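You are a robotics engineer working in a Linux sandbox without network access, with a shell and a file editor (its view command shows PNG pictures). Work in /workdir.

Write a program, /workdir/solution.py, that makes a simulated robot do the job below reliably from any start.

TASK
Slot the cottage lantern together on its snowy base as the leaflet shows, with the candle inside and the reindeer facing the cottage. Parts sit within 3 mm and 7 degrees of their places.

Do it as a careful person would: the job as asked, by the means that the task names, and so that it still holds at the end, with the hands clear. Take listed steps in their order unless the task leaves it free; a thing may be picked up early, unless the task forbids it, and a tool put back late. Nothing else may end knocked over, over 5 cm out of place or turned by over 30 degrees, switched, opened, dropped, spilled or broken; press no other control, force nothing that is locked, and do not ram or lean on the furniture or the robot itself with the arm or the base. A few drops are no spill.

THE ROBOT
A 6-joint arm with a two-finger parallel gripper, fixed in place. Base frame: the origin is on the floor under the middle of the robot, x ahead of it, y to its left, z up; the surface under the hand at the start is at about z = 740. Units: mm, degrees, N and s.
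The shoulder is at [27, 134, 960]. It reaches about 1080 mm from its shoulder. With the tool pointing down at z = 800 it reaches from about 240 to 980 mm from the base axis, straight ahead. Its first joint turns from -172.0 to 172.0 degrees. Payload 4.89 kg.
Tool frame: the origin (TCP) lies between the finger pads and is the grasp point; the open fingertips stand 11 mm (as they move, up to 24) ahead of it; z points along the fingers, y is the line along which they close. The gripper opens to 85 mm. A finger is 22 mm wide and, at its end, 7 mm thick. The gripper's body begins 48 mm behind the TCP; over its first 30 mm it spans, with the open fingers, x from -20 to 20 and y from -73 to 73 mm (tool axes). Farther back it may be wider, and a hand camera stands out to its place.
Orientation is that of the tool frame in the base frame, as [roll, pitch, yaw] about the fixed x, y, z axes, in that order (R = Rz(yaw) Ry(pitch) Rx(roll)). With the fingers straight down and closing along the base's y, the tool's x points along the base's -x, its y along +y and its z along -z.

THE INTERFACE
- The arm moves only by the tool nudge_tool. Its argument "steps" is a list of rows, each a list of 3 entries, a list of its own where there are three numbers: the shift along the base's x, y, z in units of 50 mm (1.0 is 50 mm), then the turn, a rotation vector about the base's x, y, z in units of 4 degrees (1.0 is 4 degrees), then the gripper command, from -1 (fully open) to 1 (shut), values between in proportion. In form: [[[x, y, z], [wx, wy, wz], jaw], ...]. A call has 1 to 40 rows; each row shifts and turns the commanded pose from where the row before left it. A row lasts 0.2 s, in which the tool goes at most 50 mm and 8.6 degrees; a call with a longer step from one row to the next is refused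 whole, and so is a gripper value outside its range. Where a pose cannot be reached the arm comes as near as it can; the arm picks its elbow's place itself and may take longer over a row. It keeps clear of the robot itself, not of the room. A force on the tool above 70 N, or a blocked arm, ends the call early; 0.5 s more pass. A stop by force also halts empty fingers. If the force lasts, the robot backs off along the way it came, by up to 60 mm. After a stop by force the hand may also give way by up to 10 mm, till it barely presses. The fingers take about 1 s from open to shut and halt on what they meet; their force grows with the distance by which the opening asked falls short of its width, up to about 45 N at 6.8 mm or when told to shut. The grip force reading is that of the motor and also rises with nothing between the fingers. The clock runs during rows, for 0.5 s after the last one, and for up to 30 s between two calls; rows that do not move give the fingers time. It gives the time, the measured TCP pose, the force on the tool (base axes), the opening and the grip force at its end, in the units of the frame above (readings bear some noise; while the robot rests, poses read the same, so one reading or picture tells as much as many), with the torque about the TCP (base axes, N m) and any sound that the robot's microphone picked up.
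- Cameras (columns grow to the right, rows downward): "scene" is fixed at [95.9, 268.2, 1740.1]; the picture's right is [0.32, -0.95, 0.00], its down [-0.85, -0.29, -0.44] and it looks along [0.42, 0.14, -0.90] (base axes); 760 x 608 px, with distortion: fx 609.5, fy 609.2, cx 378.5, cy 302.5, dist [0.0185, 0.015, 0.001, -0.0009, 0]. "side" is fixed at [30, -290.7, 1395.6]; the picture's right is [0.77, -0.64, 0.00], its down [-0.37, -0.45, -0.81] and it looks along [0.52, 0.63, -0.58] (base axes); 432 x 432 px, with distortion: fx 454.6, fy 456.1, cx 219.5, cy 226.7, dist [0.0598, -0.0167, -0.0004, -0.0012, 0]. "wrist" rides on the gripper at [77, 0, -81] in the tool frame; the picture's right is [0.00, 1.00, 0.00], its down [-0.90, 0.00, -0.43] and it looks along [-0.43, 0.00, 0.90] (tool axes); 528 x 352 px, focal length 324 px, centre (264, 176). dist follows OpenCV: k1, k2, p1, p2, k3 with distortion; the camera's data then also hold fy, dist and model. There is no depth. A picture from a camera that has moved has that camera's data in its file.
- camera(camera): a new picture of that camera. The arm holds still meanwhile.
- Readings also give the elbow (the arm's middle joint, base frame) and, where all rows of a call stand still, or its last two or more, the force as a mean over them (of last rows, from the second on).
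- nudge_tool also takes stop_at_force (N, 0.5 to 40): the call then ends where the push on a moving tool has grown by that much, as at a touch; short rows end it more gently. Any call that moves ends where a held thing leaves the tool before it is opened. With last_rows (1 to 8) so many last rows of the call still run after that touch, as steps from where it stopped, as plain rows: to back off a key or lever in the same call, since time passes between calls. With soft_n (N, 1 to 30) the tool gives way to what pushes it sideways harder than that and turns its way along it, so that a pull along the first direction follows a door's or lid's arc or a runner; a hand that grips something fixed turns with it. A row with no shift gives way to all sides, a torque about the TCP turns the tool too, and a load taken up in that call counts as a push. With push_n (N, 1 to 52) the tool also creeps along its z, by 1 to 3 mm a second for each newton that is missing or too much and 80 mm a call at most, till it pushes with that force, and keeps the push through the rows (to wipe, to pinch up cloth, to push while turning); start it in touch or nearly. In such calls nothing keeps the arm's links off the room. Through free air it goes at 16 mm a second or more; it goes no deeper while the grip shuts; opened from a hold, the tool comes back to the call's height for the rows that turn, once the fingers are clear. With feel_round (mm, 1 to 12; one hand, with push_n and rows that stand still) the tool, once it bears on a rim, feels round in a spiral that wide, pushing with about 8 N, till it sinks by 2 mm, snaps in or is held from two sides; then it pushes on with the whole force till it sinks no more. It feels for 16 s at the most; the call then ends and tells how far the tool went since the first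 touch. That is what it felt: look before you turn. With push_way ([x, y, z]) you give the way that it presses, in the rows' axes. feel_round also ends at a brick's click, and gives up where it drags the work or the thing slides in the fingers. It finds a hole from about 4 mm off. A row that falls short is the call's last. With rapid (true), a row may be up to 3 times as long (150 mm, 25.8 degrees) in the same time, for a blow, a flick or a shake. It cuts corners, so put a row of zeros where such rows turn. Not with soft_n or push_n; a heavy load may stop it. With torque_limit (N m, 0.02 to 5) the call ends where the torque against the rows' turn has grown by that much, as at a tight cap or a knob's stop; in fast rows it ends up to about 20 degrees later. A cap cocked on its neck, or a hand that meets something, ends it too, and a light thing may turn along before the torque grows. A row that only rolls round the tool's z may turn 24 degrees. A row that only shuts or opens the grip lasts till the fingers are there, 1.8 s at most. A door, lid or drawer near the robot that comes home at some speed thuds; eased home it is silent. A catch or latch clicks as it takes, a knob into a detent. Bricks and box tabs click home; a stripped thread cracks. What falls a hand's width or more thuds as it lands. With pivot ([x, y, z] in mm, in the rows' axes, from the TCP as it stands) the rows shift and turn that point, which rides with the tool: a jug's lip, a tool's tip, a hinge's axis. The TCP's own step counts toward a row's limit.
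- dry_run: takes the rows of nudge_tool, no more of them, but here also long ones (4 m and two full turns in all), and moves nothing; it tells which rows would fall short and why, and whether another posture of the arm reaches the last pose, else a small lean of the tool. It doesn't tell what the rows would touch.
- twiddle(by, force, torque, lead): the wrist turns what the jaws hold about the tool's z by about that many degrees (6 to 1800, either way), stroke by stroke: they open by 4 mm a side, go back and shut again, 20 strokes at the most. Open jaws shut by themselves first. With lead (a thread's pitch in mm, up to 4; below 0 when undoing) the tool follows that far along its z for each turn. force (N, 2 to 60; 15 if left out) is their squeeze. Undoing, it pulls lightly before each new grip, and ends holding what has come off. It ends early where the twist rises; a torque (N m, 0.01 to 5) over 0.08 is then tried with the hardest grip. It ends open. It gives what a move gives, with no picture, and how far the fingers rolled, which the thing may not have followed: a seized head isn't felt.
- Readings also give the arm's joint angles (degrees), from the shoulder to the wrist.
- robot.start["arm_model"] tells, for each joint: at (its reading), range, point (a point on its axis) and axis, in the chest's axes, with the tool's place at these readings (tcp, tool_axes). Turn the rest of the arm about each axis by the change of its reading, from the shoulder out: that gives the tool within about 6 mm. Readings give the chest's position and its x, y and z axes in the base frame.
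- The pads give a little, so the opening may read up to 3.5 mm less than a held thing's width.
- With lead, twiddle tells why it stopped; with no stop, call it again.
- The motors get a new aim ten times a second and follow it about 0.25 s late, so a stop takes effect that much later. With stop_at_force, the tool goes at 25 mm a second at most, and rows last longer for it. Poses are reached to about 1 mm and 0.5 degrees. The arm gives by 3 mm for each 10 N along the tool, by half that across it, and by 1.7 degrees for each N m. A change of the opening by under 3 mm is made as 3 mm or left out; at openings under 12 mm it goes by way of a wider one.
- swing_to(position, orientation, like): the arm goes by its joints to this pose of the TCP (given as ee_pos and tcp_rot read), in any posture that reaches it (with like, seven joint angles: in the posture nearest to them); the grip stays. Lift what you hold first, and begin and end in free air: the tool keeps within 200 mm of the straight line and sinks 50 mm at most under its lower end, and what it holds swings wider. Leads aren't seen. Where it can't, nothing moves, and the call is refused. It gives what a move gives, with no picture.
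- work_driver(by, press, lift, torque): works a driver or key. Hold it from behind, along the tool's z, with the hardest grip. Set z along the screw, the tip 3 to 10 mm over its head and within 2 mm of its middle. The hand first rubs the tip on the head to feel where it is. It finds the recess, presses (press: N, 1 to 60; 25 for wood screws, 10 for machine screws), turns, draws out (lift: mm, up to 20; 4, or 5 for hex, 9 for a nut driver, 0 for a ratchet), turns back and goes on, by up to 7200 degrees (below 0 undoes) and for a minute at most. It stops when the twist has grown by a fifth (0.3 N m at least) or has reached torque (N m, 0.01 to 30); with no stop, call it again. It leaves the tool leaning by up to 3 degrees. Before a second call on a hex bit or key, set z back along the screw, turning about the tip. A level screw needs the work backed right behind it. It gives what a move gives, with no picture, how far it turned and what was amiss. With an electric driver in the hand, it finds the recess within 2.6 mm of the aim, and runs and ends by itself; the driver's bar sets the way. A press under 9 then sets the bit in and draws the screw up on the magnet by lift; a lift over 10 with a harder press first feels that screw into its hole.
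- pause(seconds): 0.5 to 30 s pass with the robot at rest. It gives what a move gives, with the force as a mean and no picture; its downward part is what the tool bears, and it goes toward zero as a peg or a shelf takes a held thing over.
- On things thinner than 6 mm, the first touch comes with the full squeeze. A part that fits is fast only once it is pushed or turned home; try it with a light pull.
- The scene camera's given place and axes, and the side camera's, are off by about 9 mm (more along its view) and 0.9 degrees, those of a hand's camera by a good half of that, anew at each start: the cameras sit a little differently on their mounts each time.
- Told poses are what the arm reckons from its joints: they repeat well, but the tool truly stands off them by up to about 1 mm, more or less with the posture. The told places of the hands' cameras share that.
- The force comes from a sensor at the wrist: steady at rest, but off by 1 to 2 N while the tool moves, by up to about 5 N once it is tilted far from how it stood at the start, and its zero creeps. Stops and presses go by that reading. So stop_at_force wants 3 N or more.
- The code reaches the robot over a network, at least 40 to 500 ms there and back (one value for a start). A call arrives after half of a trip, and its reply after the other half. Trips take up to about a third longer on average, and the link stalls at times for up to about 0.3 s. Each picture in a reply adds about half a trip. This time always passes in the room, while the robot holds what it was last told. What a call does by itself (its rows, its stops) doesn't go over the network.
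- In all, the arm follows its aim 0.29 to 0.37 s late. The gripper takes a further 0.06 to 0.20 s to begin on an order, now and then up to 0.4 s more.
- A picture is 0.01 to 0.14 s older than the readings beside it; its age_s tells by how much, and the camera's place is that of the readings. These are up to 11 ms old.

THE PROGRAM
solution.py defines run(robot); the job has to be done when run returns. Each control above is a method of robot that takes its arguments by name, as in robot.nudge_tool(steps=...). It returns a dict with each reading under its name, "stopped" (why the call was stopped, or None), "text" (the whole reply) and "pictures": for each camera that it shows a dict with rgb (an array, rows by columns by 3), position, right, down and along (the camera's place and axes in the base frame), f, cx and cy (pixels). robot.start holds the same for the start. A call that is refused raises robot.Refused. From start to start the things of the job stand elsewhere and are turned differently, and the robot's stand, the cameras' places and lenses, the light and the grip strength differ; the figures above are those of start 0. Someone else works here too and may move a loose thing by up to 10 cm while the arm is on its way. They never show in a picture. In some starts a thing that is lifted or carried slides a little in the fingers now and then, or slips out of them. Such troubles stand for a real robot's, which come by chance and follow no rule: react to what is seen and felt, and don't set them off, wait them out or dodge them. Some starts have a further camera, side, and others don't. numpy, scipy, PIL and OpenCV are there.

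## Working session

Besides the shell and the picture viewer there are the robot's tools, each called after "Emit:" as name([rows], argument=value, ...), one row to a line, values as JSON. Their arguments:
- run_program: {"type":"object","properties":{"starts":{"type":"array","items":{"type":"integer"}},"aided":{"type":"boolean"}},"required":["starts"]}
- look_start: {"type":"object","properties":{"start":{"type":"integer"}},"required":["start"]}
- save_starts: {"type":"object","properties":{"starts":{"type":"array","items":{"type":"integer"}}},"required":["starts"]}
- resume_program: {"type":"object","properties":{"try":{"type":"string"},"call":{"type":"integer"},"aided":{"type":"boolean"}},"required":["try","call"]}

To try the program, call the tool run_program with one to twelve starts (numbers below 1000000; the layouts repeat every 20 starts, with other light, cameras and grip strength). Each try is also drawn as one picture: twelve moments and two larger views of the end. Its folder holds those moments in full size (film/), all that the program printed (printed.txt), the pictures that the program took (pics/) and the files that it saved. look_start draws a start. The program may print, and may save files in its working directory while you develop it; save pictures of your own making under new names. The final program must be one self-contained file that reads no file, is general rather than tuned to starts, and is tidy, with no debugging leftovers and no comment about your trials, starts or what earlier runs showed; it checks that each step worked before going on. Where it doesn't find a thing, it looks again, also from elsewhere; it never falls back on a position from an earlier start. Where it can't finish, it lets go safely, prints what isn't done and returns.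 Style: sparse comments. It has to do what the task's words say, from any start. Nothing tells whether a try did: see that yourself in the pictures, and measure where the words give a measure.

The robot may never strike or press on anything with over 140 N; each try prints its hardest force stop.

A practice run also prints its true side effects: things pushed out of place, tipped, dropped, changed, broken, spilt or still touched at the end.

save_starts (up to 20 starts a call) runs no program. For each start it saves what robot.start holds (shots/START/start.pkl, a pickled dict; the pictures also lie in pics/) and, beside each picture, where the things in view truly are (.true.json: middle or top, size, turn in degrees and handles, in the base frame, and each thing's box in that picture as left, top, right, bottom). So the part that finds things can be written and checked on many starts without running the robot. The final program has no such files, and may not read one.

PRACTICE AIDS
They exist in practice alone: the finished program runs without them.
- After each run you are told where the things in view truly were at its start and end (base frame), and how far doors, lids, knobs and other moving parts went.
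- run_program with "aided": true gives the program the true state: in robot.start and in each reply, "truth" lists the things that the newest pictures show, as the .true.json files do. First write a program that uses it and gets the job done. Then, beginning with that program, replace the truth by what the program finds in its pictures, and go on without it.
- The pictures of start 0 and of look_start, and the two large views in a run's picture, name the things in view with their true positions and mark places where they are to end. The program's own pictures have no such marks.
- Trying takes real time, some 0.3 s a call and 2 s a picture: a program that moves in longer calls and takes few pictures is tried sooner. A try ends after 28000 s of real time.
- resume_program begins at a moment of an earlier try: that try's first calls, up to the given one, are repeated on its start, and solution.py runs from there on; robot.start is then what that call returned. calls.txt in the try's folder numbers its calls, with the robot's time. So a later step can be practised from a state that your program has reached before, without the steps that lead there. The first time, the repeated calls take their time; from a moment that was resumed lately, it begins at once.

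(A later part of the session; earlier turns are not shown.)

```bash
cd /workdir; cat dev/job.py
```

```text
# ---------------------------------------------------------------- looking

SIDES = [((-65, 48), (0, 55), (65, 48)), ((-100, 60), (-25, 45), (40, 70)), ((-40, 70), (25, 45), (100, 60))]


def looking(at, distance, azimuth, elevation):
    h, el = heading(azimuth), np.radians(elevation)
    z, x = np.cos(el) * h - np.sin(el) * EZ, np.cross(EZ, h)
    return pose(at - distance * z, np.array([x, np.cross(z, x), z]).T)


class Scout:
    """Takes the hand round the table and keeps the scene up to date. held: the load's pose in the tool frame."""

    def __init__(self, robot):
        self.robot, self.arm = robot, Arm(robot)
        self.scene = Scene(self.arm.kin)
        self.mount = np.eye(4)
        self.lens = inv(self.arm.T) @ place_of(robot.start["pictures"]["wrist"])
        self.pictures, self.surveys, self.calibrated = 1, 0, False
        self.load = self.held = None

    def look(self):
        reply = self.robot.camera(camera="wrist")
        picture = reply["pictures"]["wrist"]
        self.pictures += 1
        self.lens = self.lens @ twist(offset_of(inv(self.arm.T @ self.lens) @ place_of(picture)) / self.pictures)
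        view = View(picture, self.lens, self.arm.width, self.mount)
        record(self, reply, view)  #D
        return view

    def raised(self, tool, extra=0):
        """The pose lifted till the hand and its load pass over all the parts, and drawn into reach."""
        P = hand_shape(40).points
        if self.load:
            P = np.vstack([P, apply(self.held, self.load.shape.points)])
        tool = shifted(tool, EZ * max(0, self.scene.tallest(self.load) + 22 + extra - apply(tool, P)[:, 2].min()))
        while np.hypot(*tool[:2, 3]) > 600 and not self.arm.kin.reaches(tool):
            tool = shifted(tool, -15 * heading(bearing(tool[:3, 3])))
        return tool

    def go(self, goal):
        """Up, across and down."""
        bodies = [hand_shape(round(max(self.arm.width, 42.5 * (1 - self.arm.jaw))))]
        bodies += [self.load.shape.moved(self.held)] if self.load else []
        for extra in (0, 25, 70, 160):
            legs = [self.raised(T, extra) for T in (self.arm.aim, goal)]
            if all(self.scene.room(b, T, self.load) > 12 for T in self.arm.path(legs[0], legs[1:], 40, 20) for b in bodies):
                break
        if self.arm.meets_itself(*legs, goal) or not self.arm.reach(*legs, goal):
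            say("short", offset_of(goal)[:3], offset_of(inv(goal) @ self.arm.T), self.arm.q, self.arm.stopped)  #D
            self.scene.missed.append(goal)
            raise Trouble("the arm didn't get through")

    def watch(self, at, distance, wishes):
        """A picture from the first of these (azimuth, elevation) that is free, or None."""
        for azimuth, elevation in wishes:
            tool = looking(at, distance, azimuth, elevation) @ inv(self.lens)
            if self.scene.ease(tool) > 4 and self.scene.room(hand_shape(85), tool) > 20:
                self.arm.open(85)
                with contextlib.suppress(Trouble):
                    self.go(tool)
                    return self.look()

    def watch_round(self, at, distance, sides):
        """Pictures from these sides (turn from the arm's own, elevation), or from near them."""
        changes = [*itertools.product((1, 0.5), (0, -12, -22)), *itertools.product((1, 1.4, 1.9), (0, 15, 30))]
        views = [self.watch(at, distance, [(bearing(at) + k * turn, el + d) for k, d in changes]) for turn, el in sides]
        return [view for view in views if view]

    def watch_part(self, part, earlier):
        """A picture from where most of the part shows, away from the earlier ones."""
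        def merit(wish):
            cam = looking(part.centre, 230, *wish)
            fresh = all(cam[:3, 2] @ view.cam[:3, 2] < 0.9 for view in earlier)
            return self.scene.shows(part, cam[:3, 3]) * (fresh + 0.1) * (1 - abs(wrap(wish[0] - out)) / 500)

        out = bearing(part.centre)
        wishes = itertools.product(out + np.arange(-180, 180, 20), (45, 65))
        return self.watch(part.centre, 230, sorted(wishes, key=merit, reverse=True))

    def survey(self):
        """Pictures of the whole table, each time from other places."""
        turn = (0, 10, -10)[self.surveys % 3]
        self.surveys += 1
        views = [self.watch(radius * heading(a + turn) + self.scene.table * EZ, 470, [(a + turn, el - d) for d in (0, 8, 16)])
                 for radius, el, azimuths in ((470, 80, (-12, 20, 52)), (760, 66, (52, 30, 8, -14))) for a in azimuths]
        return [view for view in views if view]

    def find_base(self, views):
        scene, base = self.scene, self.scene.base

        def built(T):
            return [(p.shape, T @ inv(base.T) @ p.T) for p in scene.parts if p.placed]

        poses = [T @ S for T in self.scene.top.scan(BASE, 16, views, range(0, 180, 3), 12) for S in (np.eye(4), HALF_TURN)]
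        sigma = (20, 20, 0.2 if self.calibrated else 20, 0.1, 0.1, 5)
        rough = [max((fit(BASE, T, [view], sigma, built(T), (10, 8, 5, 3, 2)) for view in views), key=lambda m: m.worth)
                 for T in poses + ([] if base.T is None else [base.T])]
        for guess in sorted(rough, key=lambda m: -m.worth)[:4]:
            say("base guess", offset_of(guess.T), round(guess.worth, 1))  #D
            close = self.watch_round(guess.T[:3, 3], 280, [(0, 65)])
            for S in (np.eye(4), HALF_TURN) if close else ():
                match = locate(BASE, guess.T @ S, close, (14, 14, 8, 0, 0, 4), sigma, built(guess.T @ S))
                say("  close", round(match.share, 2), match.count)  #D
                if match.share > 0.78 and match.count > 80:
                    return scene.shift(base, match.T)
        raise Trouble("the base wasn't found")

    def calibrate(self):
        base = self.scene.base
        views = self.watch_round(base.T[:3, 3], 230, ((0, 52), (-90, 64), (-45, 90), (45, 90), (90, 64)))
        for offsets in ((-18, 0, 18), (0,)):
            guesses = [base.T @ pose((x, y, 0)) for x in offsets for y in offsets]
            matches = [max((locate(BASE, T, [view], (10, 10, 10, 0, 0, 3), [20] * 6) for T in guesses), key=lambda m: m.share)
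                       for view in views]
            say("cal", np.round([100 * m.share for m in matches]))  #D
            pairs = [(match, view) for match, view in zip(matches, views) if match.share > 0.85]
            if len(pairs) < 3:
                raise Trouble("the base didn't show well from all sides")
            base.T = calibrate(*zip(*pairs), self.mount)
        self.scene.table = self.scene.top.z = base.T[2, 3] - 16
        self.calibrated = True
        say("mount", offset_of(self.mount), "base", offset_of(base.T))  #D

    def find_board(self, board, views):
        """The plates in its racks tell which board it is and which way round it lies."""
        racked = [p for p in self.scene.parts if p.rack and p.rack[0] is board and not p.placed]

        def shares(T):
            return [fit(p.shape, T @ pose(p.rack[1]), views, (1, 1, 0.2, 0.3, 0.3, 0.5), [(BOARD, T)]).share for p in racked]

        for guess in self.scene.top.scan(BOARD, 15, views, range(0, 180, 2), 16) if racked else ():
            T = fit(BOARD, guess, views, (20, 20, 0.2, 0.1, 0.1, 5), (), (8, 5, 3, 2)).T
            for S in (T, T @ HALF_TURN):
                say("  rack", board.name, offset_of(S)[[0, 1, 5]], [round(s, 2) for s in shares(S)])  #D
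                if np.median(shares(S)) > 0.6:
                    board.T = S
                    for part in racked:
                        part.T = S @ pose(part.rack[1])
                    return
        if board.T is None:
            raise Trouble("the %s wasn't found" % board.name)

    def take_stock(self):
        """Surveys the table and finds whatever isn't known or has moved."""
        scene, views = self.scene, self.survey()

        def gone(thing):
            return thing.T is None or fit(thing.shape, thing.T, views, [1] * 6, scene.around(thing.centre, thing)).share < 0.5

        self.scene.top = Table(views, scene.table)
        if gone(scene.leaflet):
            poses = self.scene.top.scan(LEAFLET, 0, views, range(-180, 0, 2), 8)
            matches = [fit(LEAFLET, T, views, (20, 20, 5, 0.1, 0.1, 5), (), (8, 5, 4)) for T in poses]
            scene.leaflet.T = max(matches, key=lambda m: m.worth).T
        self.find_base(views)
        if not self.calibrated:
            self.calibrate()
        for board in filter(gone, scene.boards):
            self.find_board(board, views)
        for part in scene.parts:
            if not part.rack and not part.placed and gone(part):
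                part.T = None
        for spot in self.scene.top.spots(views, [scene.boards, [scene.base]], scene.known()):
            missing = [p for p in scene.parts if p.T is None]
            if missing and all(p.T is None or np.linalg.norm(p.centre - spot) > 30 for p in scene.parts):
                self.identify(missing, spot, self.watch_round(spot, 270, SIDES[(self.surveys - 1) % 3]))

    def identify(self, parts, spot, views):
        """Notes which of the parts, if any, rests at the spot."""
        scene = self.scene
        matches = [find_at(p.shape, spot, views, scene.around(spot), functools.partial(scene.gap, p)) for p in parts]
        match, part = max(zip(matches, parts), key=lambda o: o[0].worth)
        say("  spot", spot, *["%s %.2f/%d" % (p.name, m.share, m.count) for m, p in zip(matches, parts)])  #D
        if match.share > 0.68 and match.worth > 4.2:
            part.T = match.T
            say("  found", part.name, offset_of(part.T), round(tilt_of(part.T)), err(part))  #D

    def search(self, part):
        """Looks for a part round the place where it was last, also up on the cottage, then all over the table."""
        scene = self.scene
        if part.T is not None:
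            site, part.T = np.r_[part.centre[:2], scene.table + 8], None
            views = self.watch_round(site, 300, SIDES[(self.surveys - 1) % 3])
            spots = self.scene.top.spots(views, [scene.boards, [scene.base]], scene.known()) if views else []
            for spot in [p for p in spots if np.linalg.norm(p - site) < 130][:3] + [site + h * EZ for h in (0, 45, 85)]:
                if part.T is None:
                    self.identify([part], spot, views)
        if part.T is None:
            self.take_stock()
        if part.T is None:
            raise Trouble("it wasn't found")

    def track(self, host, views, span):
        """Renews the pose of the base or of a board; False if it plainly isn't there."""
        others = self.scene.around(host.centre, host)
        match = follow(host.shape, host.T, views, (span, span, 0, 0, 0, span / 2), (5, 5, 0.3, 0.05, 0.05, 3), others)
        say("  " + host.name, round(match.share, 2), match.count, offset_of(inv(host.T) @ match.T))  #D
        if match.share > 0.6 and match.count > 40:
            self.scene.shift(host, match.T)
        return match.share > 0.5 or match.count < 80

    def sight(self, part):
        """Close pictures in which the part's pose is refined, two of a fallen one; None if it isn't there."""
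        scene, views, seen = self.scene, [], False
        spans = (8, 8, 4, 10, 10, 0) if part.is_roof else (8, 8, 8, 0, 0, 0) if part.shape is CANDLE else (8, 8, 4, 0, 0, 4)
        for _ in range(2):
            view = self.watch_part(part, views)
            if not view:
                break
            views.append(view)
            if np.linalg.norm(part.centre - scene.base.centre) < 130:
                self.track(scene.base, views, 3)
            match = locate(part.shape, part.T, views, spans, part.slack(), scene.around(part.centre, part))
            say("  sight", round(match.share, 2), match.count, offset_of(inv(part.T) @ match.T))  #D
            if match.share > 0.6 and match.count > 30:
                part.T, seen = match.T, True
                if part.T[2, 2] > 0.995 or scene.at_home(part, part.T):
                    break
        return views if seen else None


# ---------------------------------------------------------------- building

ASIDES = [(0, 0.8), (0, -0.8), (1.5, 0), (-1.5, 0), (0, 1.6), (0, -1.6), (1.5, 0.8), (-1.5, -0.8), (3, 0), (-3, 0)]
PATIENCE = 8


class Builder(Scout):
    grip = origin = None

    def aim_at(self, T):
        return T @ inv(self.held)

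    def pick(self, part, start, grip, views):
        arm, scene = self.arm, self.scene
        part.T, tool = start, start @ grip.G
        way, others = grip.way(tool), scene.around(part.centre, part)
        clear = (apply(start, part.shape.points) @ way).max() + 8 - (apply(tool, hand_shape(grip.width).points) @ way).min()
        clear = max(clear, 55 * grip.pinch)
        arm.open(grip.opening)
        self.go(shifted(tool, clear * way))
        near = self.look()
        seen = locate(part.shape, start, views + [near], (2, 2, 0, 0, 0, 0), part.slack(), others).T
        say("  alone", round(fit(part.shape, seen, [near], part.slack(), others).share, 2))  #D
        if fit(part.shape, seen, [near], part.slack(), others).share < 0.4:
            raise Trouble("it isn't where it was")
        part.T = seen
        say("  near", offset_of(inv(start) @ part.T), "tilt", round(tilt_of(tool)), "grip", grip.width, grip.pinch, offset_of(grip.G)[:3])  #D
        tool = part.T @ grip.G
        down = arm.move(shifted(tool, (clear - 5) * way), shifted(tool, 4 * grip.pinch * way), step=5, rest=1, stop_at_force=8)
        if down and grip.pinch:
            arm.move(shifted(tool, -2.2 * EZ), step=0.6, stop_at_force=4)
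            say("  pinch", bool(arm.stopped), arm.force, (arm.T - tool)[:3, 3], (arm.aim - tool)[:3, 3])  #D
            down = (arm.T - tool)[2, 3] < 1.5
        shut = grip.width - 4.5 if grip.pinch else 0
        if not down:
            scene.missed.append(tool)
        if not down or abs(arm.grip(shut) - grip.width + 0.4) > 2.5:
            say("  missed", down, arm.width, offset_of(inv(tool) @ arm.T))  #D
            for other in part.spares if grip.pinch else ():
                other.cost += 5 * (other.width == grip.width) + 5 * (other is grip)
            arm.grip(grip.opening)
            arm.move(shifted(tool, clear * way), step=10)
            raise Trouble("the fingers didn't get hold of it")
        say("  grip", arm.width, "force", arm.force, "err", offset_of(inv(tool) @ arm.T))  #D
        self.held = twist(offset_of(inv(arm.T) @ part.T @ grip.G) * [1, 0, 1, 0, 1, 0]) @ inv(grip.G)
        self.load, self.grip, self.origin, arm.least = part, grip, part.righted(), max(arm.width - 2.5, shut + 1)
        free = self.origin @ inv(part.T) @ arm.aim
        out = shifted(free, scene.way_out(part, self.origin, grip))
        say("  out", offset_of(inv(arm.aim) @ free), (out - free)[:3, 3], arm.force)  #D
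        if not arm.move(free, out, shifted(out, 50 * EZ), step=8):
            raise Trouble("it is stuck")

    def release(self):
        arm, self.load = self.arm, None
        arm.least = None
        arm.move(shifted(arm.aim, EZ * max(0, (arm.T - arm.aim)[2, 3] - 0.5)))
        arm.grip(self.grip.opening)
        arm.move(shifted(arm.aim, 50 * self.grip.way(arm.aim)), step=10)

    def track_load(self, view):
        """Follows the load as it slides or turns between the pads. Held by its faces, a plate shows too little."""
        part = self.load
        part.T = view.tool @ self.held
        if self.grip.width > 10:
            shape, others = part.shape.moved(self.held), self.scene.around(part.centre, part)
            spans = (4, 0, 4, 0, 60, 0) if self.grip.pinch else (14, 0, 14, 0, 8, 0)
            match = follow(shape, view.tool, [view], spans, (6, 0.4, 6, 0.5, 8, 0.5), others)
            say("  load", round(match.share, 2), match.count, offset_of(inv(view.tool) @ match.T))  #D
            if match.share > 0.55:
                part.T = match.T @ self.held
                self.held = inv(view.tool) @ part.T

    def check_on(self, host, span):
        """A picture that renews the poses of the load and of what it is to go into; None if that isn't there."""
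        view = self.look()
        self.track_load(view)
        return view if self.track(host, [view], span) else None

    def put(self, part, host, place):
        """Brings the load to a place on the base or on a board, and lets go; False if it doesn't go in."""
        depth, snag = (part.depth, part.snag) if host is self.scene.base else (TAB, 8.5)
        roof = part.is_roof and host is self.scene.base
        T = host.T @ place @ pose((-15, 0, 70)) if roof else shifted(host.T @ place, (depth + 35) * EZ)
        self.go(self.raised(self.aim_at(T)))
        view = self.check_on(host, 6)
        if not view or not (self.seat_roof(part, place, view) if roof else self.seat(part, host, place, depth, snag)):
            return False
        part.T = host.T @ place
        self.release()
        return True

    def seat(self, part, host, place, depth, snag):
        """Lowers the part by touch. The higher of the first two stops tells how far it has slid in the fingers."""
        arm = self.arm
        across = (host.T @ place)[:3, 2 if part.is_roof else 1]

        def tool(height, aside=(0, 0)):
            return self.aim_at(shifted(host.T @ place, np.array([*aside, height]) @ [np.cross(across, EZ), across, EZ]))

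        def height():
            return (arm.T - tool(0))[2, 3]

        arm.reach(tool(depth + 35), step=20)
        if not arm.move(tool(depth + 10), step=3, stop_at_force=5):
            arm.move(shifted(arm.aim, (depth + 4) * EZ), step=5)
        self.check_on(host, 2)
        stops, short = [], depth < 20
        for aside in [(0, 0)] + [(0, 4), (0, 0)] * short + ASIDES:
            arm.reach(tool(height(), aside), step=10)
            e0 = offset_of(inv(host.T @ place) @ arm.T @ self.held)  #D
            if short or arm.move(tool(8, aside), step=2.5, stop_at_force=8):
                arm.move(tool(-4, aside), step=1.2, stop_at_force=6 if self.grip.pinch else 12)
            say("  seat", aside, e0, "->", offset_of(inv(host.T @ place) @ arm.T @ self.held), "F", arm.force, bool(arm.stopped))  #D
            stops.append(height())
            if height() < snag + max(depth, *stops[:2]) - depth:
                return True
            arm.move(shifted(arm.aim, (depth + 6) * EZ), step=6)
            if self.grip.pinch:
                self.check_on(host, 2)
        return False

    def seat_roof(self, part, place, view):
        """The slots leave half a millimetre along the ridge, so the roof is steered by the gables' tabs."""
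        arm, scene = self.arm, self.scene
        marks = [p for p in scene.parts if p.placed and (p.is_roof or p.shape in (DOOR_GABLE, WINDOW_GABLE))]
        for bias in (0, 0.4, -0.4, 0, 0.8, -0.8):
            seat = scene.base.T @ place
            for mark in marks:
                spans = (1, 2, 0, 0, 0, 0) if mark.is_roof else (0, 0, 0, 2, 0, 0)
                sigma = (1, 2, 1, 0.5, 0.5, 1) if mark.is_roof else (0.4, 0.4, 0.2, 1.5, 0.2, 1)
                mark.T = locate(mark.shape, scene.base.T @ mark.place, [view], spans, sigma, scene.around(mark.centre, mark)).T
            tabs = [max(apply(inv(seat) @ gable.T, GABLE_TABS), key=lambda p: p[0]) for gable in marks[:2]]
            say("  tabs", np.round(tabs, 2).tolist())  #D
            seat = seat @ pose((np.mean(tabs, axis=0) + 16 * EX) * [1, 1, 0])
            hover = np.array([-4.1, bias, 11])
            arm.reach(self.aim_at(seat @ pose((-3, 0, 25))), self.aim_at(seat @ pose(hover)), step=15)
            miss = self.line_up(part, marks, seat, hover)
            entered = shifted(arm.aim, -7.45 * EZ - seat[:3, :3] @ (miss * [1, 0, 1]))
            arm.move(entered, shifted(entered, -9 * seat[:3, 2]), step=0.8, stop_at_force=12)
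            say("  seat", bias, offset_of(inv(seat) @ arm.T @ self.held), "F", arm.force, bool(arm.stopped))  #D
            if (inv(seat) @ arm.T @ self.held)[2, 3] < part.snag:
                return True
            arm.move(shifted(arm.aim, 8 * EZ), step=2)
            arm.reach(self.aim_at(seat @ pose((-5, 0, 50))), step=15)
            view = self.check_on(scene.base, 2) or view
        return False

    def line_up(self, roof, marks, seat, hover):
        """Brings the roof's slots over the tabs; the last tenths come from rolling the hand, which is finer."""
        arm, slots, roll = self.arm, np.array([-16, 0, -4]), 0
        house = Shape(*(s.moved(inv(seat) @ mark.T) for mark in marks for s in mark.shape.solids))
        others = [(p.shape, p.T) for p in self.scene.parts if p.placed and p not in marks]
        for _ in range(7):
            view = self.look()
            self.track_load(view)
            seen = fit(house, seat, [view], (0.3, 1, 0.3, 0.05, 0.05, 0.05), others + [(roof.shape, roof.T)])
            miss = apply(inv(seen.T) @ roof.T, slots) - slots - hover
            say("  miss", round(seen.share, 2), seen.count, np.round(miss, 2).tolist(), roll)  #D
            near = abs(miss[0]) < 1.5 and abs(miss[2]) < 2
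            if near and abs(miss[1]) < 0.22:
                return miss
            lever = inv(self.held)[2, 3] + 4
            turn, shift = -np.degrees(miss[1] / lever), np.zeros(3)
            if not near or abs(roll + turn) > 1.3:
                turn, shift = -roll, -seat[:3, :3] @ (miss - [0, np.radians(roll) * lever, 0])
            roll += turn
            arm.move(pose(arm.aim[:3, 3] + shift, rot(seat[:3, 0] * turn) @ arm.aim[:3, :3]), rest=1)
        return np.zeros(3)

    def set_down(self, *wished):
        """Leaves the load in a rack or on a free spot, as upright as the grip allows, or else where it came from."""
        arm, scene, part = self.arm, self.scene, self.load
        arm.move(self.raised(arm.aim))
        self.track_load(self.look())
        for poses, slotted in itertools.chain(wished, scene.rests(part)):
            rest = scene.easiest(poses, Grip(inv(self.held), self.grip.width, pinch=self.grip.pinch), part)[0]
            say("  rest", len(poses), slotted, rest is not None and (offset_of(rest), round(tilt_of(rest @ inv(self.held)))))  #D
            if rest is not None and not slotted:
                break
            board = rest is not None and min(scene.boards, key=lambda b: np.linalg.norm((b.T - rest)[:3, 3]))
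            if board and self.put(part, board, inv(board.T) @ rest):
                return
        rest = self.origin if rest is None else rest
        self.go(self.aim_at(shifted(rest, 35 * EZ)))
        self.track_load(self.look())
        arm.reach(self.aim_at(shifted(rest, 30 * EZ)))
        if arm.move(self.aim_at(shifted(rest, 5 * EZ)), step=2, stop_at_force=4):
            arm.move(self.aim_at(shifted(rest, -6 * EZ)), step=0.7, stop_at_force=4)
        say("  down", offset_of(inv(rest) @ arm.T @ self.held), arm.force, bool(arm.stopped))  #D
        part.T = shifted(rest, -EZ)
        self.release()

    def advance(self, part, views):
        """Puts the part in its place or, if no grip allows that, where it can be gripped better."""
        scene, base = self.scene, self.scene.base
        plan = scene.last_move(part)
        if plan:
            start, grip, place = plan
            place = inv(base.T) @ place
            self.pick(part, start, grip, views)
            if not self.put(part, base, place):
                raise Trouble("it didn't go in")
            return
        detour = scene.detour(part, list(scene.rests(part)))
        if not detour:
            return self.nudge(part)
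        (start, grip, rest), slotted = detour
        self.pick(part, start, grip, views)
        self.set_down(([rest], slotted))
        if not part.is_near(part.T, rest):
            grip.cost += 10

    def nudge(self, part, length=45):
        """Pushes a part out of a corner."""
        arm = self.arm
        tool, way = self.scene.stroke(part, length)
        arm.open(0)
        self.go(shifted(tool, 60 * EZ))
        if arm.move(tool, step=4, stop_at_force=5) or (arm.T - tool)[2, 3] < 2:
            arm.move(shifted(arm.aim, (length + 6) * way), step=3, stop_at_force=6)
        say("  nudge", way, round(tilt_of(tool)), (arm.T - tool)[:3, 3], bool(arm.stopped))  #D
        part.T = shifted(part.T, way * (way @ (arm.T - tool)[:3, 3] - 6))
        arm.move(shifted(arm.aim, -4 * way), shifted(arm.aim, 60 * EZ - 4 * way), step=10)

    def recover(self, part):
        """After a step that failed: frees the hand and renews what may have changed."""
        arm = self.arm
        if self.load and arm.least:
            self.set_down()
            self.take_stock()
        elif self.load:
            part.T, self.load = arm.T @ self.held, None
            arm.move(self.raised(arm.aim))
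            self.search(part)

    def install(self, part):
        trouble, troubles = None, 0
        part.placed = False
        for _ in range(3 * PATIENCE):
            try:
                if self.load:
                    self.recover(part)
                elif trouble and troubles % 3 == 0:
                    self.take_stock()
                trouble = None
                views = part.T is not None and self.sight(part)
                if not views:
                    self.search(part)
                elif self.scene.at_home(part, part.T):
                    part.T, part.placed = self.scene.base.T @ part.place, True
                    return
                else:
                    self.advance(part, views)
            except Trouble as error:
                trouble, troubles = error, troubles + 1
                print("%s: %s" % (part.name, trouble))
                say("TROUBLE", part.name, trouble)  #D
                if troubles == PATIENCE:
                    break
        raise Trouble("the %s isn't in its place" % part.name)

    def disturbed(self):
        """The outer parts that plainly aren't in their places any more; the roofs vouch for what is under them."""
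        scene, found = self.scene, []
        views = self.watch_round(scene.base.T[:3, 3] + 35 * EZ, 260, ((-80, 50), (0, 45), (80, 50)))
        for part in scene.parts[5:] if views and self.track(scene.base, views, 3) else ():
            match = fit(part.shape, part.T, views, part.slack(), scene.around(part.centre, part))
            say("  final", part.name, round(match.share, 2), match.count, offset_of(inv(scene.base.T @ part.place) @ match.T)[:3])  #D
            astray = np.linalg.norm((match.T - part.T)[:3, 3]) > 3.5
            if match.count > 100 and (astray or match.share < (0.65 if part.is_roof else 0.33)):
                found.append(part)
        return found

    def build(self):
        self.arm.move(shifted(self.arm.aim, EZ * max(0, 1070 - self.arm.aim[2, 3])))
        for tries_left in (2, 1, 0):
            try:
                self.take_stock()
                break
            except Trouble:
                if not tries_left:
                    raise
        for part in self.scene.parts:
            say("\n" + part.name)  #D
            self.install(part)
        for part in self.disturbed():
            self.install(part)

    def retire(self):
        """Puts down what is still held and takes the hand clear."""
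        try:
            if self.load and self.arm.least:
                self.set_down()
        except Trouble:
            self.arm.least = None
            self.arm.grip(85)
        self.load = None
        self.arm.move(self.raised(self.arm.aim, 60))


def run(robot):
    builder = Builder(robot)
    try:
        builder.build()
    except (Trouble, robot.Refused) as trouble:
        print("Stopped: %s. Not in place: %s." % (trouble, ", ".join(p.name for p in builder.scene.parts if not p.placed)))
    finally:  #D
        finish(builder)  #D
    builder.retire()
```

```bash
cd /workdir; cat dev/build.sh; cat dev/dbg.py; cat dev/lg.sh; cat dev/sum.sh; cat dev/show.py; ls runs/031_start105/pics | grep png | tr '\n' ' ' | cut -c1-3500
```

```text
cd /workdir/dev
cat core.py shapes.py vision.py finding.py parts.py scene.py job.py > ../solution.py
if [ "$1" = final ]; then grep -v '#D$' ../solution.py > /tmp/s.py; mv /tmp/s.py ../solution.py; else cat dbg.py $1 >> ../solution.py; fi
python3 -m py_compile ../solution.py && wc -l ../solution.py
import pickle, time, sys
np.set_printoptions(precision=1, suppress=True, linewidth=200)
LOG = []
CAM0 = pose([77,0,-81.3],np.array([[0,1,0],[-0.9022,0,-0.4314],[-0.4314,0,0.9022]]).T)
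OUT = open('log.txt', 'w') if __name__ != '__main__' else None
def say(*a, **k): print(*a, flush=True, file=OUT, **k)
def record(job, reply, view):
    pic = dict(reply['pictures']['wrist']); f = sys._getframe(2); names = []
    while f and len(names) < 6: names.append(f.f_code.co_name); f = f.f_back
    tag = [n for n in names if not n.startswith(('watch', '<'))][0]
    LOG.append(dict(tag=tag, pic=pic, T=view.tool.copy(), lens=job.lens.copy(), armT=job.arm.T.copy(), width=job.arm.width, truth=reply.get('truth'), mount=job.mount.copy(), table=job.scene.table,
                    things={t.name: None if t.T is None else t.T.copy() for t in job.scene.things}, placed=[p.name for p in job.scene.parts if p.placed], held=job.held if job.load else None,
                    load=job.load.name if job.load else None, G=job.grip.G if job.load else None, clock=job.arm.reply['clock']))
    say('#%d %.0fs' % (len(LOG) - 1, reply.get('clock') or job.arm.reply['clock']), end=' ')
def err(part):
    n = part.name; key = n.split()[-1] if 'roof' not in n and 'gable' not in n and 'fir' not in n else n
    tr = sorted([t for t in LOG[-1]['truth'] or [] if key in t['name']], key=lambda t: np.linalg.norm(t['centre'] - part.centre))
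    return ('err', part.centre - tr[0]['centre'], tr[0]['tilt']) if tr else ''
def finish(job):
    pickle.dump(LOG, open('log.pkl', 'wb'))
    print('placed', sum(p.placed for p in job.scene.parts), 'clock', round(job.arm.reply['clock']))
# lg.sh RUN 'part regex'
awk -v p="$2" '/^[a-z]+( [a-z]+)*$/{on=($0 ~ p)} on' runs/$1*/log.txt | grep -v '  rack\|base guess\|  close\|  base \| board [0-9]\|  alone\|  load' | sed -E 's/(#[0-9]+) [0-9]+s/\1/g; s/array//g; s/  +/ /g' | cut -c1-${3:-170}
# sum.sh RUN : one line per start
for d in runs/$1_*; do echo "$(basename $d) $(tail -qn2 $d/printed.txt | tr '\n' ' ' | cut -c1-120) | troubles $(grep -ac TROUBLE $d/log.txt) found $(grep -ac ' found' $d/log.txt) nudges $(grep -ac nudge $d/log.txt) seats $(grep -ac ' seat' $d/log.txt)"; done
exec(open('/workdir/dev/env.py').read())
SH={t.name:t.shape for t in Scene(None).things}
def load(run): return pickle.load(open(sorted(glob.glob(f'runs/{run}*'))[0]+'/log.pkl','rb'))
def vw(l): return View(l['pic'],l.get('lens',CAM0),l['width'],l['mount'])
def items(l,names=None):
    d=dict(l['things'])
    if l['load']: d[l['load']]=l['T']@l['held']
    return [(SH[n],T) for n,T in d.items() if T is not None and (names is None or n in names)]
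def raw(l,scale=1,gamma=0.7): return cv2.resize((255*(l['pic']['rgb'][::-1,::-1,:3]/255)**gamma).astype(np.uint8),None,fx=scale,fy=scale,interpolation=cv2.INTER_CUBIC)
if __name__=='__main__' and len(sys.argv)>2 and sys.argv[0].endswith('show.py'):
    L=load(sys.argv[1]); idx=eval(sys.argv[2]); mode=sys.argv[3] if len(sys.argv)>3 else 'raw'
    cols=2 if len(idx)<=6 else 3; sc=1.5 if cols==2 else 1
    grid([raw(L[i],sc) if mode=='raw' else cv2.resize(draw(vw(L[i]),items(L[i])),None,fx=sc/2,fy=sc/2,interpolation=cv2.INTER_AREA) for i in idx],cols,labels=[f"{i} {L[i]['tag']}" for i in idx])
def builder(l,s=0):
    class R: start=pickle.load(open(f'shots/{s}/start.pkl','rb'))
    j=Builder(R); j.scene.table=l['table']; j.mount[:]=l['mount']
    for t in j.scene.things: t.T=l['things'][t.name]
    for p in j.scene.parts: p.placed=p.name in l['placed']
    j.scene.top=type('t',(),dict(outline=np.array([[290,-420],[1080,860]])))
    j.P={p.name:p for p in j.scene.parts}
    return j
000_scene.png 000_side.png 000_wrist.png 005_wrist.png 009_wrist.png 013_wrist.png 018_wrist.png 021_wrist.png 025_wrist.png 030_wrist.png 036_wrist.png 039_wrist.png 044_wrist.png 049_wrist.png 054_wrist.png 057_wrist.png 064_wrist.png 068_wrist.png 071_wrist.png 075_wrist.png 080_wrist.png 084_wrist.png 088_wrist.png 093_wrist.png 096_wrist.png 1002_wrist.png 1008_wrist.png 1012_wrist.png 101_wrist.png 1022_wrist.png 1026_wrist.png 1029_wrist.png 1036_wrist.png 1041_wrist.png 1045_wrist.png 1049_wrist.png 104_wrist.png 1052_wrist.png 1055_wrist.png 1065_wrist.png 1068_wrist.png 1071_wrist.png 1074_wrist.png 1077_wrist.png 1081_wrist.png 1085_wrist.png 1089_wrist.png 1095_wrist.png 1099_wrist.png 1108_wrist.png 1111_wrist.png 1115_wrist.png 112_wrist.png 117_wrist.png 126_wrist.png 130_wrist.png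 135_wrist.png 142_wrist.png 145_wrist.png 155_wrist.png 158_wrist.png 163_wrist.png 169_wrist.png 173_wrist.png 194_wrist.png 198_wrist.png 201_wrist.png 204_wrist.png 208_wrist.png 212_wrist.png 216_wrist.png 220_wrist.png 228_wrist.png 231_wrist.png 240_wrist.png 243_wrist.png 247_wrist.png 255_wrist.png 258_wrist.png 266_wrist.png 271_wrist.png 274_wrist.png 281_wrist.png 284_wrist.png 295_wrist.png 298_wrist.png 303_wrist.png 310_wrist.png 312_wrist.png 314_wrist.png 322_wrist.png 325_wrist.png 329_wrist.png 335_wrist.png 337_wrist.png 339_wrist.png 341_wrist.png 343_wrist.png 352_wrist.png 355_wrist.png 359_wrist.png 366_wrist.png 369_wrist.png 417_wrist.png 423_wrist.png 426_wrist.png 434_wrist.png 437_wrist.png 440_wrist.png 443_wrist.png 447_wrist.png 450_wrist.png 454_wrist.png 458_wrist.png 462_wrist.png 465_wrist.png 468_wrist.png 471_wrist.png 475_wrist.png 479_wrist.png 482_wrist.png 486_wrist.png 493_wrist.png 498_wrist.png 543_wrist.png 546_wrist.png 549_wrist.png 560_wrist.png 563_wrist.png 567_wrist.png 570_wrist.png 573_wrist.png 576_wrist.png 579_wrist.png 582_wrist.png 585_wrist.png 590_wrist.png 596_wrist.png 602_wrist.png 640_wrist.png 644_wrist.png 649_wrist.png 652_wrist.png 655_wrist.png 658_wrist.png 662_wrist.png 665_wrist.png 671_wrist.png 676_wrist.png 679_wrist.png 689_wrist.png 693_wrist.png 697_wrist.png 702_wrist.png 705_wrist.png 709_wrist.png 718_wrist.png 722_wrist.png 725_wrist.png 730_wrist.png 734_wrist.png 737_wrist.png 746_wrist.png 750_wrist.png 756_wrist.png 762_wrist.png 781_wrist.png 786_wrist.png 789_wrist.png 792_wrist.png 796_wrist.png 799_wrist.png 803_wrist.png 806_wrist.png 811_wrist.png 814_wrist.png 818_wrist.png 827_wrist.png 830_wrist.png 833_wrist.png 838_wrist.png 842_wrist.png 845_wrist.png 854_wrist.png 858_wrist.png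 866_wrist.png 872_wrist.png 881_wrist.png 885_wrist.png 888_wrist.png 891_wrist.png 895_wrist.png 898_wrist.png 902_wrist.png 906_wrist.png 911_wrist.png 915_wrist.png 918_wrist.png 928_wrist.png 931_wrist.png 938_wrist.png 943_wrist.png 954_wrist.png 958_wrist.png 961_wrist.png 964_wrist.png 968_wrist.png 971_wrist.png 974_wrist.png 977_wrist.png 984_wrist.png 987_wrist.png 991_wrist.png 995_wrist.png 999_wrist.png 
```

```bash
cd /workdir; cat dev/scene.py dev/parts.py
```

```text
# ---------------------------------------------------------------- the table top

WORST = 70.0


def lean_cost(tool):
    return (tilt_of(tool) / 20) ** 2 if tool[2, 2] < -0.3 else np.inf


class Scene:
    """What stands where, and which poses of the hand are free."""

    def __init__(self, kin):
        self.kin, self.table, self.top, self.missed = kin, 740.0, None, []
        self.base, self.leaflet = Thing("base", BASE), Thing("leaflet", LEAFLET)
        self.boards = [Thing("wall board", WALL_BOARD), Thing("garden board", GARDEN_BOARD)]
        self.parts = kit(*self.boards)
        self.things = [self.base, self.leaflet] + self.boards + self.parts

    def known(self, *skip):
        return [t for t in self.things if t not in skip and t.T is not None]

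    def around(self, p, skip=None, reach=260):
        """The shapes and poses of the things near a point."""
        return [(t.shape, t.T) for t in self.known(skip) if np.linalg.norm(t.centre - p) < reach]

    def tallest(self, skip):
        tops = [apply(t.T, t.shape.points)[:, 2].max() for t in self.known(skip, self.leaflet)]
        return max(tops + [self.table + 105])

    def shift(self, host, T):
        for part in self.parts:
            if part.placed and host is self.base:
                part.T = T @ inv(host.T) @ part.T
        host.T = T

    def at_home(self, part, T):
        place = self.base.T @ part.place
        return np.linalg.norm((T - place)[:3, 3]) < 2.5 and part.shape.distance(place, apply(T, part.shape.points)).max() < 6

    def room(self, shape, T, *skip):
        """The gap between a shape and everything else, up to 30 mm."""
        P = apply(T, shape.points)
        gap = min(30.0, P[:, 2].min() - self.table)
        for thing in self.known(*skip):
            near = P[np.linalg.norm(P - thing.centre, axis=1) < thing.shape.radius + 30]
            if len(near):
                own = thing.shape.distance(thing.T, near).min()
                if own < 25:
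                    own = min(own, shape.distance(T, apply(thing.T, thing.shape.points)).min())
                gap = min(gap, own - (8 if thing is self.leaflet else 0))
        return gap

    def ease(self, tool, *skip):
        """How well the arm takes a pose, roughly in degrees; below 0 it can't."""
        q = self.kin.solve(tool)
        if q is None or any((np.abs(offset_of(inv(T) @ tool)) < (45, 45, 80, 10, 10, 20)).all() for T in self.missed):
            return -99.0
        joints = self.kin.forward(q)[1]
        ease = min(self.kin.margin(q), np.linalg.norm(joints[3:, :2], axis=1).min() / 14 - 12)
        if self.leaflet.T is not None:
            links = divided(joints[2:], 5)[:11]
            gaps = [t.shape.distance(t.T, links).min() - 15 * (t is self.leaflet) for t in self.known(*skip)]
            ease = min(ease, min(gaps + [links[:, 2].min() - self.table]) / 2 - 31)
            low, high = self.top.outline.min(0) + 60, self.top.outline.max(0) - 60
            if (joints[4:, :2] > high).any() or (joints[4:, 1] < low[1]).any():
                ease = min(ease, 2)  # there may be walls beyond the table
        return ease

    def gap(self, part, T):
        """How far a part at this pose would float, or be sunk into something."""
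        P = apply(T, part.shape.points)
        shared = max((t.shape.distance(t.T, P) < 1).mean() for t in self.known(part, self.base, *self.boards))
        return -30.0 if shared > 0.4 else self.room(part.shape, T, part, self.leaflet)

    def shows(self, part, eye):
        """How much of a part's edges can be told apart from this place."""
        P = apply(part.T, part.shape.shown(apply(inv(part.T), eye))[:, :3])
        rays = unit(P[unhidden(eye, P, self.around(part.centre, part))] - eye)
        return len(np.unique(np.round(rays * 80), axis=0))

    def strain(self, T, grip, part):
        """How awkward it is for the arm and the hand to come down on a part at this pose, or to leave it."""
        tool, gap = T @ grip.G, np.inf
        for i, (back, up) in enumerate(((0, 0), (0, 0), (12, 0), (30, 0), (55, 0), (55, 30), (55, 60))):
            hand = hand_shape(grip.opening if i else grip.width)
            gap = min(gap, self.room(hand, shifted(tool, back * grip.way(tool) + up * EZ), part))
            if gap < (-0.5 if grip.pinch else 0.5):
                return np.inf
        ease = min(self.ease(shifted(tool, h * EZ), part) for h in (0, 70))
        return np.inf if ease < 0 else 0.6 * max(0, 4.5 - gap) ** 2 + 0.3 * max(0, 12 - ease)

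    def easiest(self, poses, grip, part, bound=WORST):
        best = None
        for T in poses:
            cost = lean_cost(T @ grip.G)
            if cost < bound:
                cost += self.strain(T, grip, part)
                if cost < bound:
                    best, bound = T, cost - 0.1
        return best, bound + 0.1

    def plan(self, part, choice, places):
        """The best way, with one of the grips, from the part's pose to one of the places: (pose, grip, place)."""
        starts, best, bound = part.alike(), None, WORST
        least = [[min(lean_cost(T @ g.G) for T in poses) for poses in (starts, places)] for g in choice]
        for grip, (a, b) in sorted(zip(choice, least), key=lambda o: o[0].cost + sum(o[1])):
            if grip.cost + a + b < bound and part.shape.distance(inv(grip.G), hand_shape(grip.width + 2).points).min() > 0.3:
                start, a = self.easiest(starts, grip, part, bound - grip.cost - b)
                if start is not None:
                    place, b = self.easiest(places, grip, part, bound - grip.cost - a)
                    if place is not None:
                        best, bound = (start, grip, place), grip.cost + a + b - 0.2
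        return best

    def last_move(self, part):
        places = [self.base.T @ part.place @ S for S in part.turns]
        return self.plan(part, part.holds, places) or part.depth == TAB and self.plan(part, part.spares, places)

    def detour(self, part, rests):
        """A plan to a rest from which the part gets to its place, at once or by way of handier rests; slotted or not."""
        now = part.T
        for rank, (poses, slotted) in enumerate(rests):
            tried = now
            for _ in range(5):
                poses = [T for T in poses if not any(part.is_near(T @ S, tried) for S in part.turns)]
                plan = poses and self.plan(part, part.spares, poses)
                if not plan:
                    break
                part.T = tried = plan[2]
                onward = self.last_move(part) or self.detour(part, rests[:rank])
                part.T = now
                if onward:
                    return plan, slotted

    def way_out(self, part, T, grip):
        """The first shift of a gripped part: upward, or aside where something overhangs it."""
        tool, hand = T @ grip.G, hand_shape(grip.width)

        def merit(d):
            route = [k * unit(d) for k in np.arange(7, np.linalg.norm(d), 3) if d[2] < 10]
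            route += [d + h * EZ for h in range(0, 110, 15)]
            return min(min(3, self.room(part.shape, shifted(T, s), part), self.room(hand, shifted(tool, s), part))
                       for s in route) - 0.02 * np.linalg.norm(d)

        up, asides = 16 * lift_of(tool), [8 * EZ + d * heading(a) for d in (15, 40) for a in range(0, 360, 45)]
        return up if merit(up) > 1 else max([up] + asides, key=merit)

    def stroke(self, part, length):
        """A push with the shut fingers toward where a grip has room: the hand's first pose and the direction."""
        hand, P = hand_shape(0), apply(part.T, part.shape.points)
        handy = sorted(part.spares, key=lambda g: g.cost + lean_cost(part.T @ g.G))[:40:3]

        def merit(way):
            free, best = 0, -np.inf
            for far in length * np.array([0.25, 0.6, 1, 1.5, 2, 2.5, 3]):
                T = shifted(part.T, far * way)
                free = min(free, self.room(part.shape, shifted(T, 4 * EZ), part))
                if far % length == 0:
                    gripping = max(self.room(hand_shape(g.opening), T @ g.G, part) for g in handy)
                    best = max(best, 4 * free + min(gripping, 2) + 0.2 * self.room(part.shape, shifted(T, 30 * EZ), part)
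                               - 0.01 * far - 0.04 * max(120, abs(np.hypot(*T[:2, 3]) - 620)))
            return best

        leans = [np.zeros(3)] + [k * heading(a) for k in (20, 40) for a in range(0, 360, 60)]
        for way in sorted(map(heading, range(0, 360, 20)), key=merit, reverse=True)[:9]:
            axes = np.array([way, np.cross(EZ, way), EZ])
            route = [k * way for k in (0, length + 6, length / 2)] + [h * EZ + k * way for h in (30, 60) for k in (0, length)]
            Q = (P - part.centre) @ axes.T
            for aside, lean, yaw, depth in itertools.product((0, 14, -14, 28, -28), leans, range(0, 360, 90), (12, 7, 3.3)):
                band = Q[np.abs(Q[:, 1] - aside) < 5]
                if len(band):
                    R = rot(lean) @ rot(EZ * (bearing(way) + yaw)) @ DOWN
                    H = hand.points @ (axes @ R).T
                    tip, end = (H[H[:, 2] < H[:, 2].min() + d] for d in (2, depth + 7))
                    rear = band[band[:, 0] < band[:, 0].min() + 3]
                    at = np.r_[rear[:, 0].min() - 6, aside, rear[:, 2].max() - depth]
                    tool = pose(part.centre + (at - [end[:, 0].max(), tip[:, 1].mean(), tip[:, 2].min()]) @ axes, R)
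                    if (all(self.room(hand, shifted(tool, d), part) > 0.3 for d in route)
                            and min(hand.distance(shifted(tool, h * EZ), P).min() for h in (0, 20, 40)) > 2
                            and self.ease(tool) > 0):
                        return tool, way
        raise Trouble("neither a grip nor a push reaches it")

    def free_spots(self, part):
        """Roomy places on the fronts of the boards, or on the table between the things."""
        things = self.known(part)
        hull = cv2.convexHull(np.float32(np.vstack([apply(t.T, t.shape.points) for t in things])[:, :2]))
        spots = [apply(board.T, (x, -60, 0)) for board in self.boards for x in (-70, 0, 70)]
        spots += [np.r_[p, self.table] for p in GRID[::12, ::12].reshape(-1, 2)
                  if cv2.pointPolygonTest(hull, tuple(p), False) > 0]

        def merit(p):
            near = [t for t in things if t not in self.boards or p[2] < self.table + 5]
            room = min(t.shape.distance(t.T, [p + 8 * EZ, p + 40 * EZ]).min() for t in near)
            return min(room, 100) - 0.1 * abs(np.hypot(*p[:2]) - 620) - 0.04 * np.linalg.norm(p - part.centre)

        best = []
        for p in sorted(spots, key=merit, reverse=True):
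            if len(best) < 5 and all(np.linalg.norm(p - q) > 60 for q in best):
                best.append(p)
        return best

    def rests(self, part):
        """For each way in which the part can wait: its poses in the free slots, or just over the free spots."""
        spots = self.free_spots(part)
        for attitudes, slotted in part.attitudes():
            poses = []
            for R in attitudes:
                P = part.shape.points @ R.T
                foot = P[P[:, 2] < P[:, 2].min() + TAB - 0.5] if slotted else P
                low, high = foot.min(0), foot.max(0)
                if slotted:
                    sites = [board.T @ pose((x, y, -TAB)) @ S for board in self.boards for x, y, n in board.shape.slots
                             for S in (np.eye(4), HALF_TURN) if n > (high - low)[0] + 0.3]
                else:
                    sites = [pose(p + EZ, rot(EZ * yaw)) for p in spots for yaw in range(0, 360, 30)]
                poses += [T @ pose(-np.r_[(low + high)[:2] / 2, low[2]], R) for T in sites]
            lift, gap = (TAB + 6, 5) if slotted else (8, 8)
            yield [T for T in poses if self.room(part.shape, shifted(T, lift * EZ), part) > gap], slotted


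# ---------------------------------------------------------------- the kit

HALF_TURN = pose(R=rot(EZ * 180))


class Thing:
    def __init__(self, name, shape):
        self.name, self.shape, self.T = name, shape, None

    @property
    def centre(self):
        return apply(self.T, self.shape.middle)


def lift_of(tool):
    """The steepest way up that runs between the pads."""
    return unit(EZ - tool[2, 1] * tool[:3, 1])


class Grip:
    """G: the tool's pose in the part's frame. A pinch holds a plate's edges with the pads' corners."""

    def __init__(self, G, width, cost=0.0, pinch=False):
        self.G, self.width, self.cost, self.pinch = G, width, cost, pinch
        self.opening = min(width + (7 if pinch else 12), 85)

    def way(self, tool):
        """The way along which the open hand comes and goes."""
        return -tool[:3, 2] if self.pinch else lift_of(tool)


def grips(width, spots, leans=(0, 15, -15, 30, -30, 45, -45), turn=0, flipped=0, cost=0):
    """Grips that close along the part's y (turn 90: its x), with a spot (x, z) 12 mm behind the fingertips."""
    found = []
    for rank, (x, z) in enumerate(spots):
        for lean in leans:
            R = rot(EY * lean) @ DOWN
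            G = pose(R=rot(EZ * turn)) @ pose((x, 0, z) - (linkage(width)[1] - 12) * R[:, 2], R)
            found += [Grip(G, width, cost + rank / 2), Grip(G @ HALF_TURN, width, cost + rank / 2 + flipped)]
    return found


def face_grips(shape, frame=np.eye(4)):
    """Grips on a plate's faces from all round, where the pads find enough to hold."""
    shape, pad, found = shape.moved(inv(frame)), [(x, 0, z) for x in (-8, 0, 8) for z in (0, 7, 14, 21)], []
    for lean in range(0, 360, 15):
        out = rot(EY * lean) @ EZ
        for aside in (0, 18, -18, 34, -34):
            line = shape.middle + aside * np.cross(EY, out)
            near = shape.points[np.abs((shape.points - line) @ np.cross(EY, out)) < 11]
            for inset in (32, 20, 8) if len(near) else ():
                spot = line + out * (((near - line) @ out).max() - inset)
                found += grips(4, [spot[::2]], [lean], cost=(32 - inset) / 6 + abs(aside) / 6)
    return [Grip(frame @ g.G, 4, g.cost) for g in found if (shape.distance(inv(g.G), pad) < 0).sum() > 3]


def pinches(spans, up=EZ, frame=np.eye(4)):
    """Grips across a lying plate, at each (width, x, z); most lean toward its side that is to be up."""
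    found = []
    for rank, (width, x, z) in enumerate(spans):
        for face, slant, depth in itertools.product((EY, -EY), (60, 40, 30, 0, -25, -50), (1.2, 5)):
            c, s = heading(slant)[:2]
            across, along = c * up - s * face, -c * face - s * up
            corner = np.array([x, 0, z]) - depth * face + (slant and (depth + 1) / np.tan(np.radians(2 * slant))) * up
            G = frame @ pose(corner - 11 * np.sign(slant) * across - linkage(width)[1] * along,
                             np.array([across, np.cross(along, across), along]).T)
            found += [Grip(G @ S, width, 2 * rank + abs(slant) / 8 + 5 - depth, True) for S in (np.eye(4), HALF_TURN)]
    return found


def both_ways(spans):
    """Pinches from a plate's top to its foot, leaning to either end."""
    return [g for side in (1, -1) for g in pinches([(width, side * x, z) for width, x, z in spans], side * EX)]


def sheet_grips():
    """Grips on a roof's sheet. On its back it lies aslant, so the pinches from that side are skewed."""
    found = face_grips(DORMER_ROOF, pose(-2 * EZ, rot(EX * 90)))
    for side, (skew, width) in itertools.product((90, -90), ((0, 80), (22, 75.7), (-22, 75.7))):
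        frame = pose(-2 * EZ, rot(EY * skew)) @ pose(40 * abs(heading(skew)[1]) * EZ, rot(EX * side))
        found += [g for g in pinches([(width, 0, 6), (width, 0, 30)], EZ, frame) if not skew or g.G[2, 2] > 0]
    return found


class Part(Thing):
    """place: where it belongs on the base. depth: the length of its way in. snag: the lowest height at which it
    can be caught on that way. holds: the grips that it is put in with. spares: further ones to pick it up with.
    turns: those about z that leave it alike. rack: its board and its place there."""

    def __init__(self, name, shape, place, depth, snag, holds, spares=(), turns=(0, 180), rack=None):
        super().__init__(name, shape)
        self.place, self.depth, self.snag, self.rack = place, depth, snag, rack
        self.holds, self.spares = holds, holds + list(spares) + (face_grips(shape) if rack else [])
        self.turns = [pose(R=rot(EZ * a)) for a in turns]
        self.is_roof = shape in (DORMER_ROOF, CHIMNEY_ROOF)
        self.placed = False

    def alike(self):
        """The poses that look like its own; for a lying candle, those with a level y."""
        if self.shape is not CANDLE or tilt_of(self.T) < 45:
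            return [self.T @ S for S in self.turns]
        z = self.T[:3, 2]
        return [pose(self.T[:3, 3], np.array([np.cross(y, z), y, z]).T) for y in unit(np.cross([EZ, -EZ], z))]

    def is_near(self, T, S):
        return np.linalg.norm(apply(T - S, self.shape.middle)) < 35 and np.linalg.norm(rotvec(T @ inv(S))) < 50

    def righted(self):
        """Its pose without the lean that makes a plate bind in a slot."""
        if not self.rack or abs(self.T[2, 1]) > 0.14:
            return self.T
        P = apply(self.T, self.shape.points)
        foot, R = P[P[:, 2] < P[:, 2].min() + TAB].mean(0), rot(swing_of(unit(self.T[:3, 1] * [1, 1, 0]), self.T[:3, 1]))
        return pose(foot - R @ foot, R) @ self.T

    def attitudes(self):
        """The ways in which it can be left, the handiest first, and whether it needs a slot for that."""
        upright, on_end, on_side = [np.eye(3)], [rot(EY * 90), rot(EY * -90)], [rot(EX * 90), rot(EX * -90)]
        if self.is_roof:
            aslant, on_back = [rot(28 * heading(a)) for a in range(0, 360, 90)], [rot(EY * 207)]
            return [(upright, False), (aslant, False), (on_side, True), (on_back, False)]
        if self.rack:
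            return [(upright, True), (on_end, True), (on_side, False), (upright + on_end, False)]
        return [(upright, False), (on_end, False)]

    def slack(self):
        """How far (mm, degrees) a fit may move it."""
        if tilt_of(self.T) < 4 and not self.is_roof:
            return (5, 5, 0.5, 1, 0.5, 0.1 if self.shape is CANDLE else 5)
        return (5, 5, 5, 6, 6, 0.1 if self.shape is CANDLE else 6)


def on_base(x, y, yaw=0):
    return pose((x, y, 0), rot(EZ * yaw))


def on_gables(yaw):
    R = rot(EZ * yaw) @ rot(EY * PITCH)
    return pose(HOUSE + RIDGE * EZ + R @ (41, 0, 4), R)


def kit(walls, garden):
    """The parts in the leaflet's order."""
    slot = {name: on_base(x, y) for name, (x, y, _) in SLOTS.items()}
    left, right = (on_base(HOUSE[0] + x, HOUSE[1], 90) for x in (-38, 38))
    candle = grips(36, [(0, 28), (2, 31), (3, 34)], (0, 15, 30, 45, 50, 55, 60))
    gable = TAB, 8.5, grips(4, [(0, 48), (0, 58), (0, 68)]), pinches([(56.4, 0, 78), (68.4, 0, 64), (40, 0, -7)])
    wall = 59, 25, grips(4, [(0, 35), (0, 42)]), both_ways([(58.6, x, 29.3) for x in (8, 22, -8, -24)])
    boughs = pinches([(46, 0, 28.8), (34, 0, 53.8), (56, 0, 3)])
    deer = pinches([(31, 0.9, 21), (40, 0, 2)]) + both_ways([(46.2, 0, 12.1)])
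    fence = (TAB, 8.5, grips(47, [(0, 18), (0, 21)], (15, -15, 30, -30), 90),
             pinches([(47, 0, 20), (47, 0, 8)]) + both_ways([(40.3, 0, 9.2)]))
    sheet = sheet_grips()
    dormer = grips(24, [(1, 14), (1, 16), (1, 18)], (-20, -10, -30, 0, -40), flipped=30)
    chimney = grips(18, [(-12, 18), (-15, 22)], (-20, -10, -30, 0, -40), flipped=30)
    return [
        Part("candle", CANDLE, pose(HOUSE - 12 * EZ), 12, 8.5, candle, grips(36, [(0, 17)], (75, 90, 105)), range(0, 360, 30)),
        Part("door gable", DOOR_GABLE, slot["door"], *gable, rack=(walls, (65, 82, 0))),
        Part("window gable", WINDOW_GABLE, slot["window"], *gable, rack=(walls, (-65, 82, 0))),
        Part("left wall", WALL, left, *wall, rack=(walls, (65, 30, -12))),
        Part("right wall", WALL, right, *wall, rack=(walls, (-65, 30, -12))),
        Part("dormer roof", DORMER_ROOF, on_gables(180), 7, 4.5, dormer, sheet, turns=(0,)),
        Part("chimney roof", CHIMNEY_ROOF, on_gables(0), 7, 4.5, chimney, sheet, turns=(0,)),
        Part("tabbed fir half", TABBED_FIR, slot["fir"], TAB, 8.5, grips(4, [(0, 30), (0, 46)]), boughs,
             rack=(garden, (-88, 70, 0))),
        Part("pointed fir half", POINTED_FIR, slot["fir"] @ on_base(0, 0, 90), 76, 30,
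             grips(4, [(18, 30), (20, 40), (18, 54)], (0, 15, 30, 45)), boughs, rack=(garden, (0, 70, -12))),
        Part("reindeer", REINDEER, slot["deer"], TAB, 8.5, grips(4, [(-6, 22), (-3, 32)]), deer,
             (0,), (garden, (87.5, 70, 0))),
        Part("left fence", FENCE, slot["left"], *fence, rack=(garden, (-50, 0, 0))),
        Part("right fence", FENCE, slot["right"], *fence, rack=(garden, (50, 0, 0)))]
```

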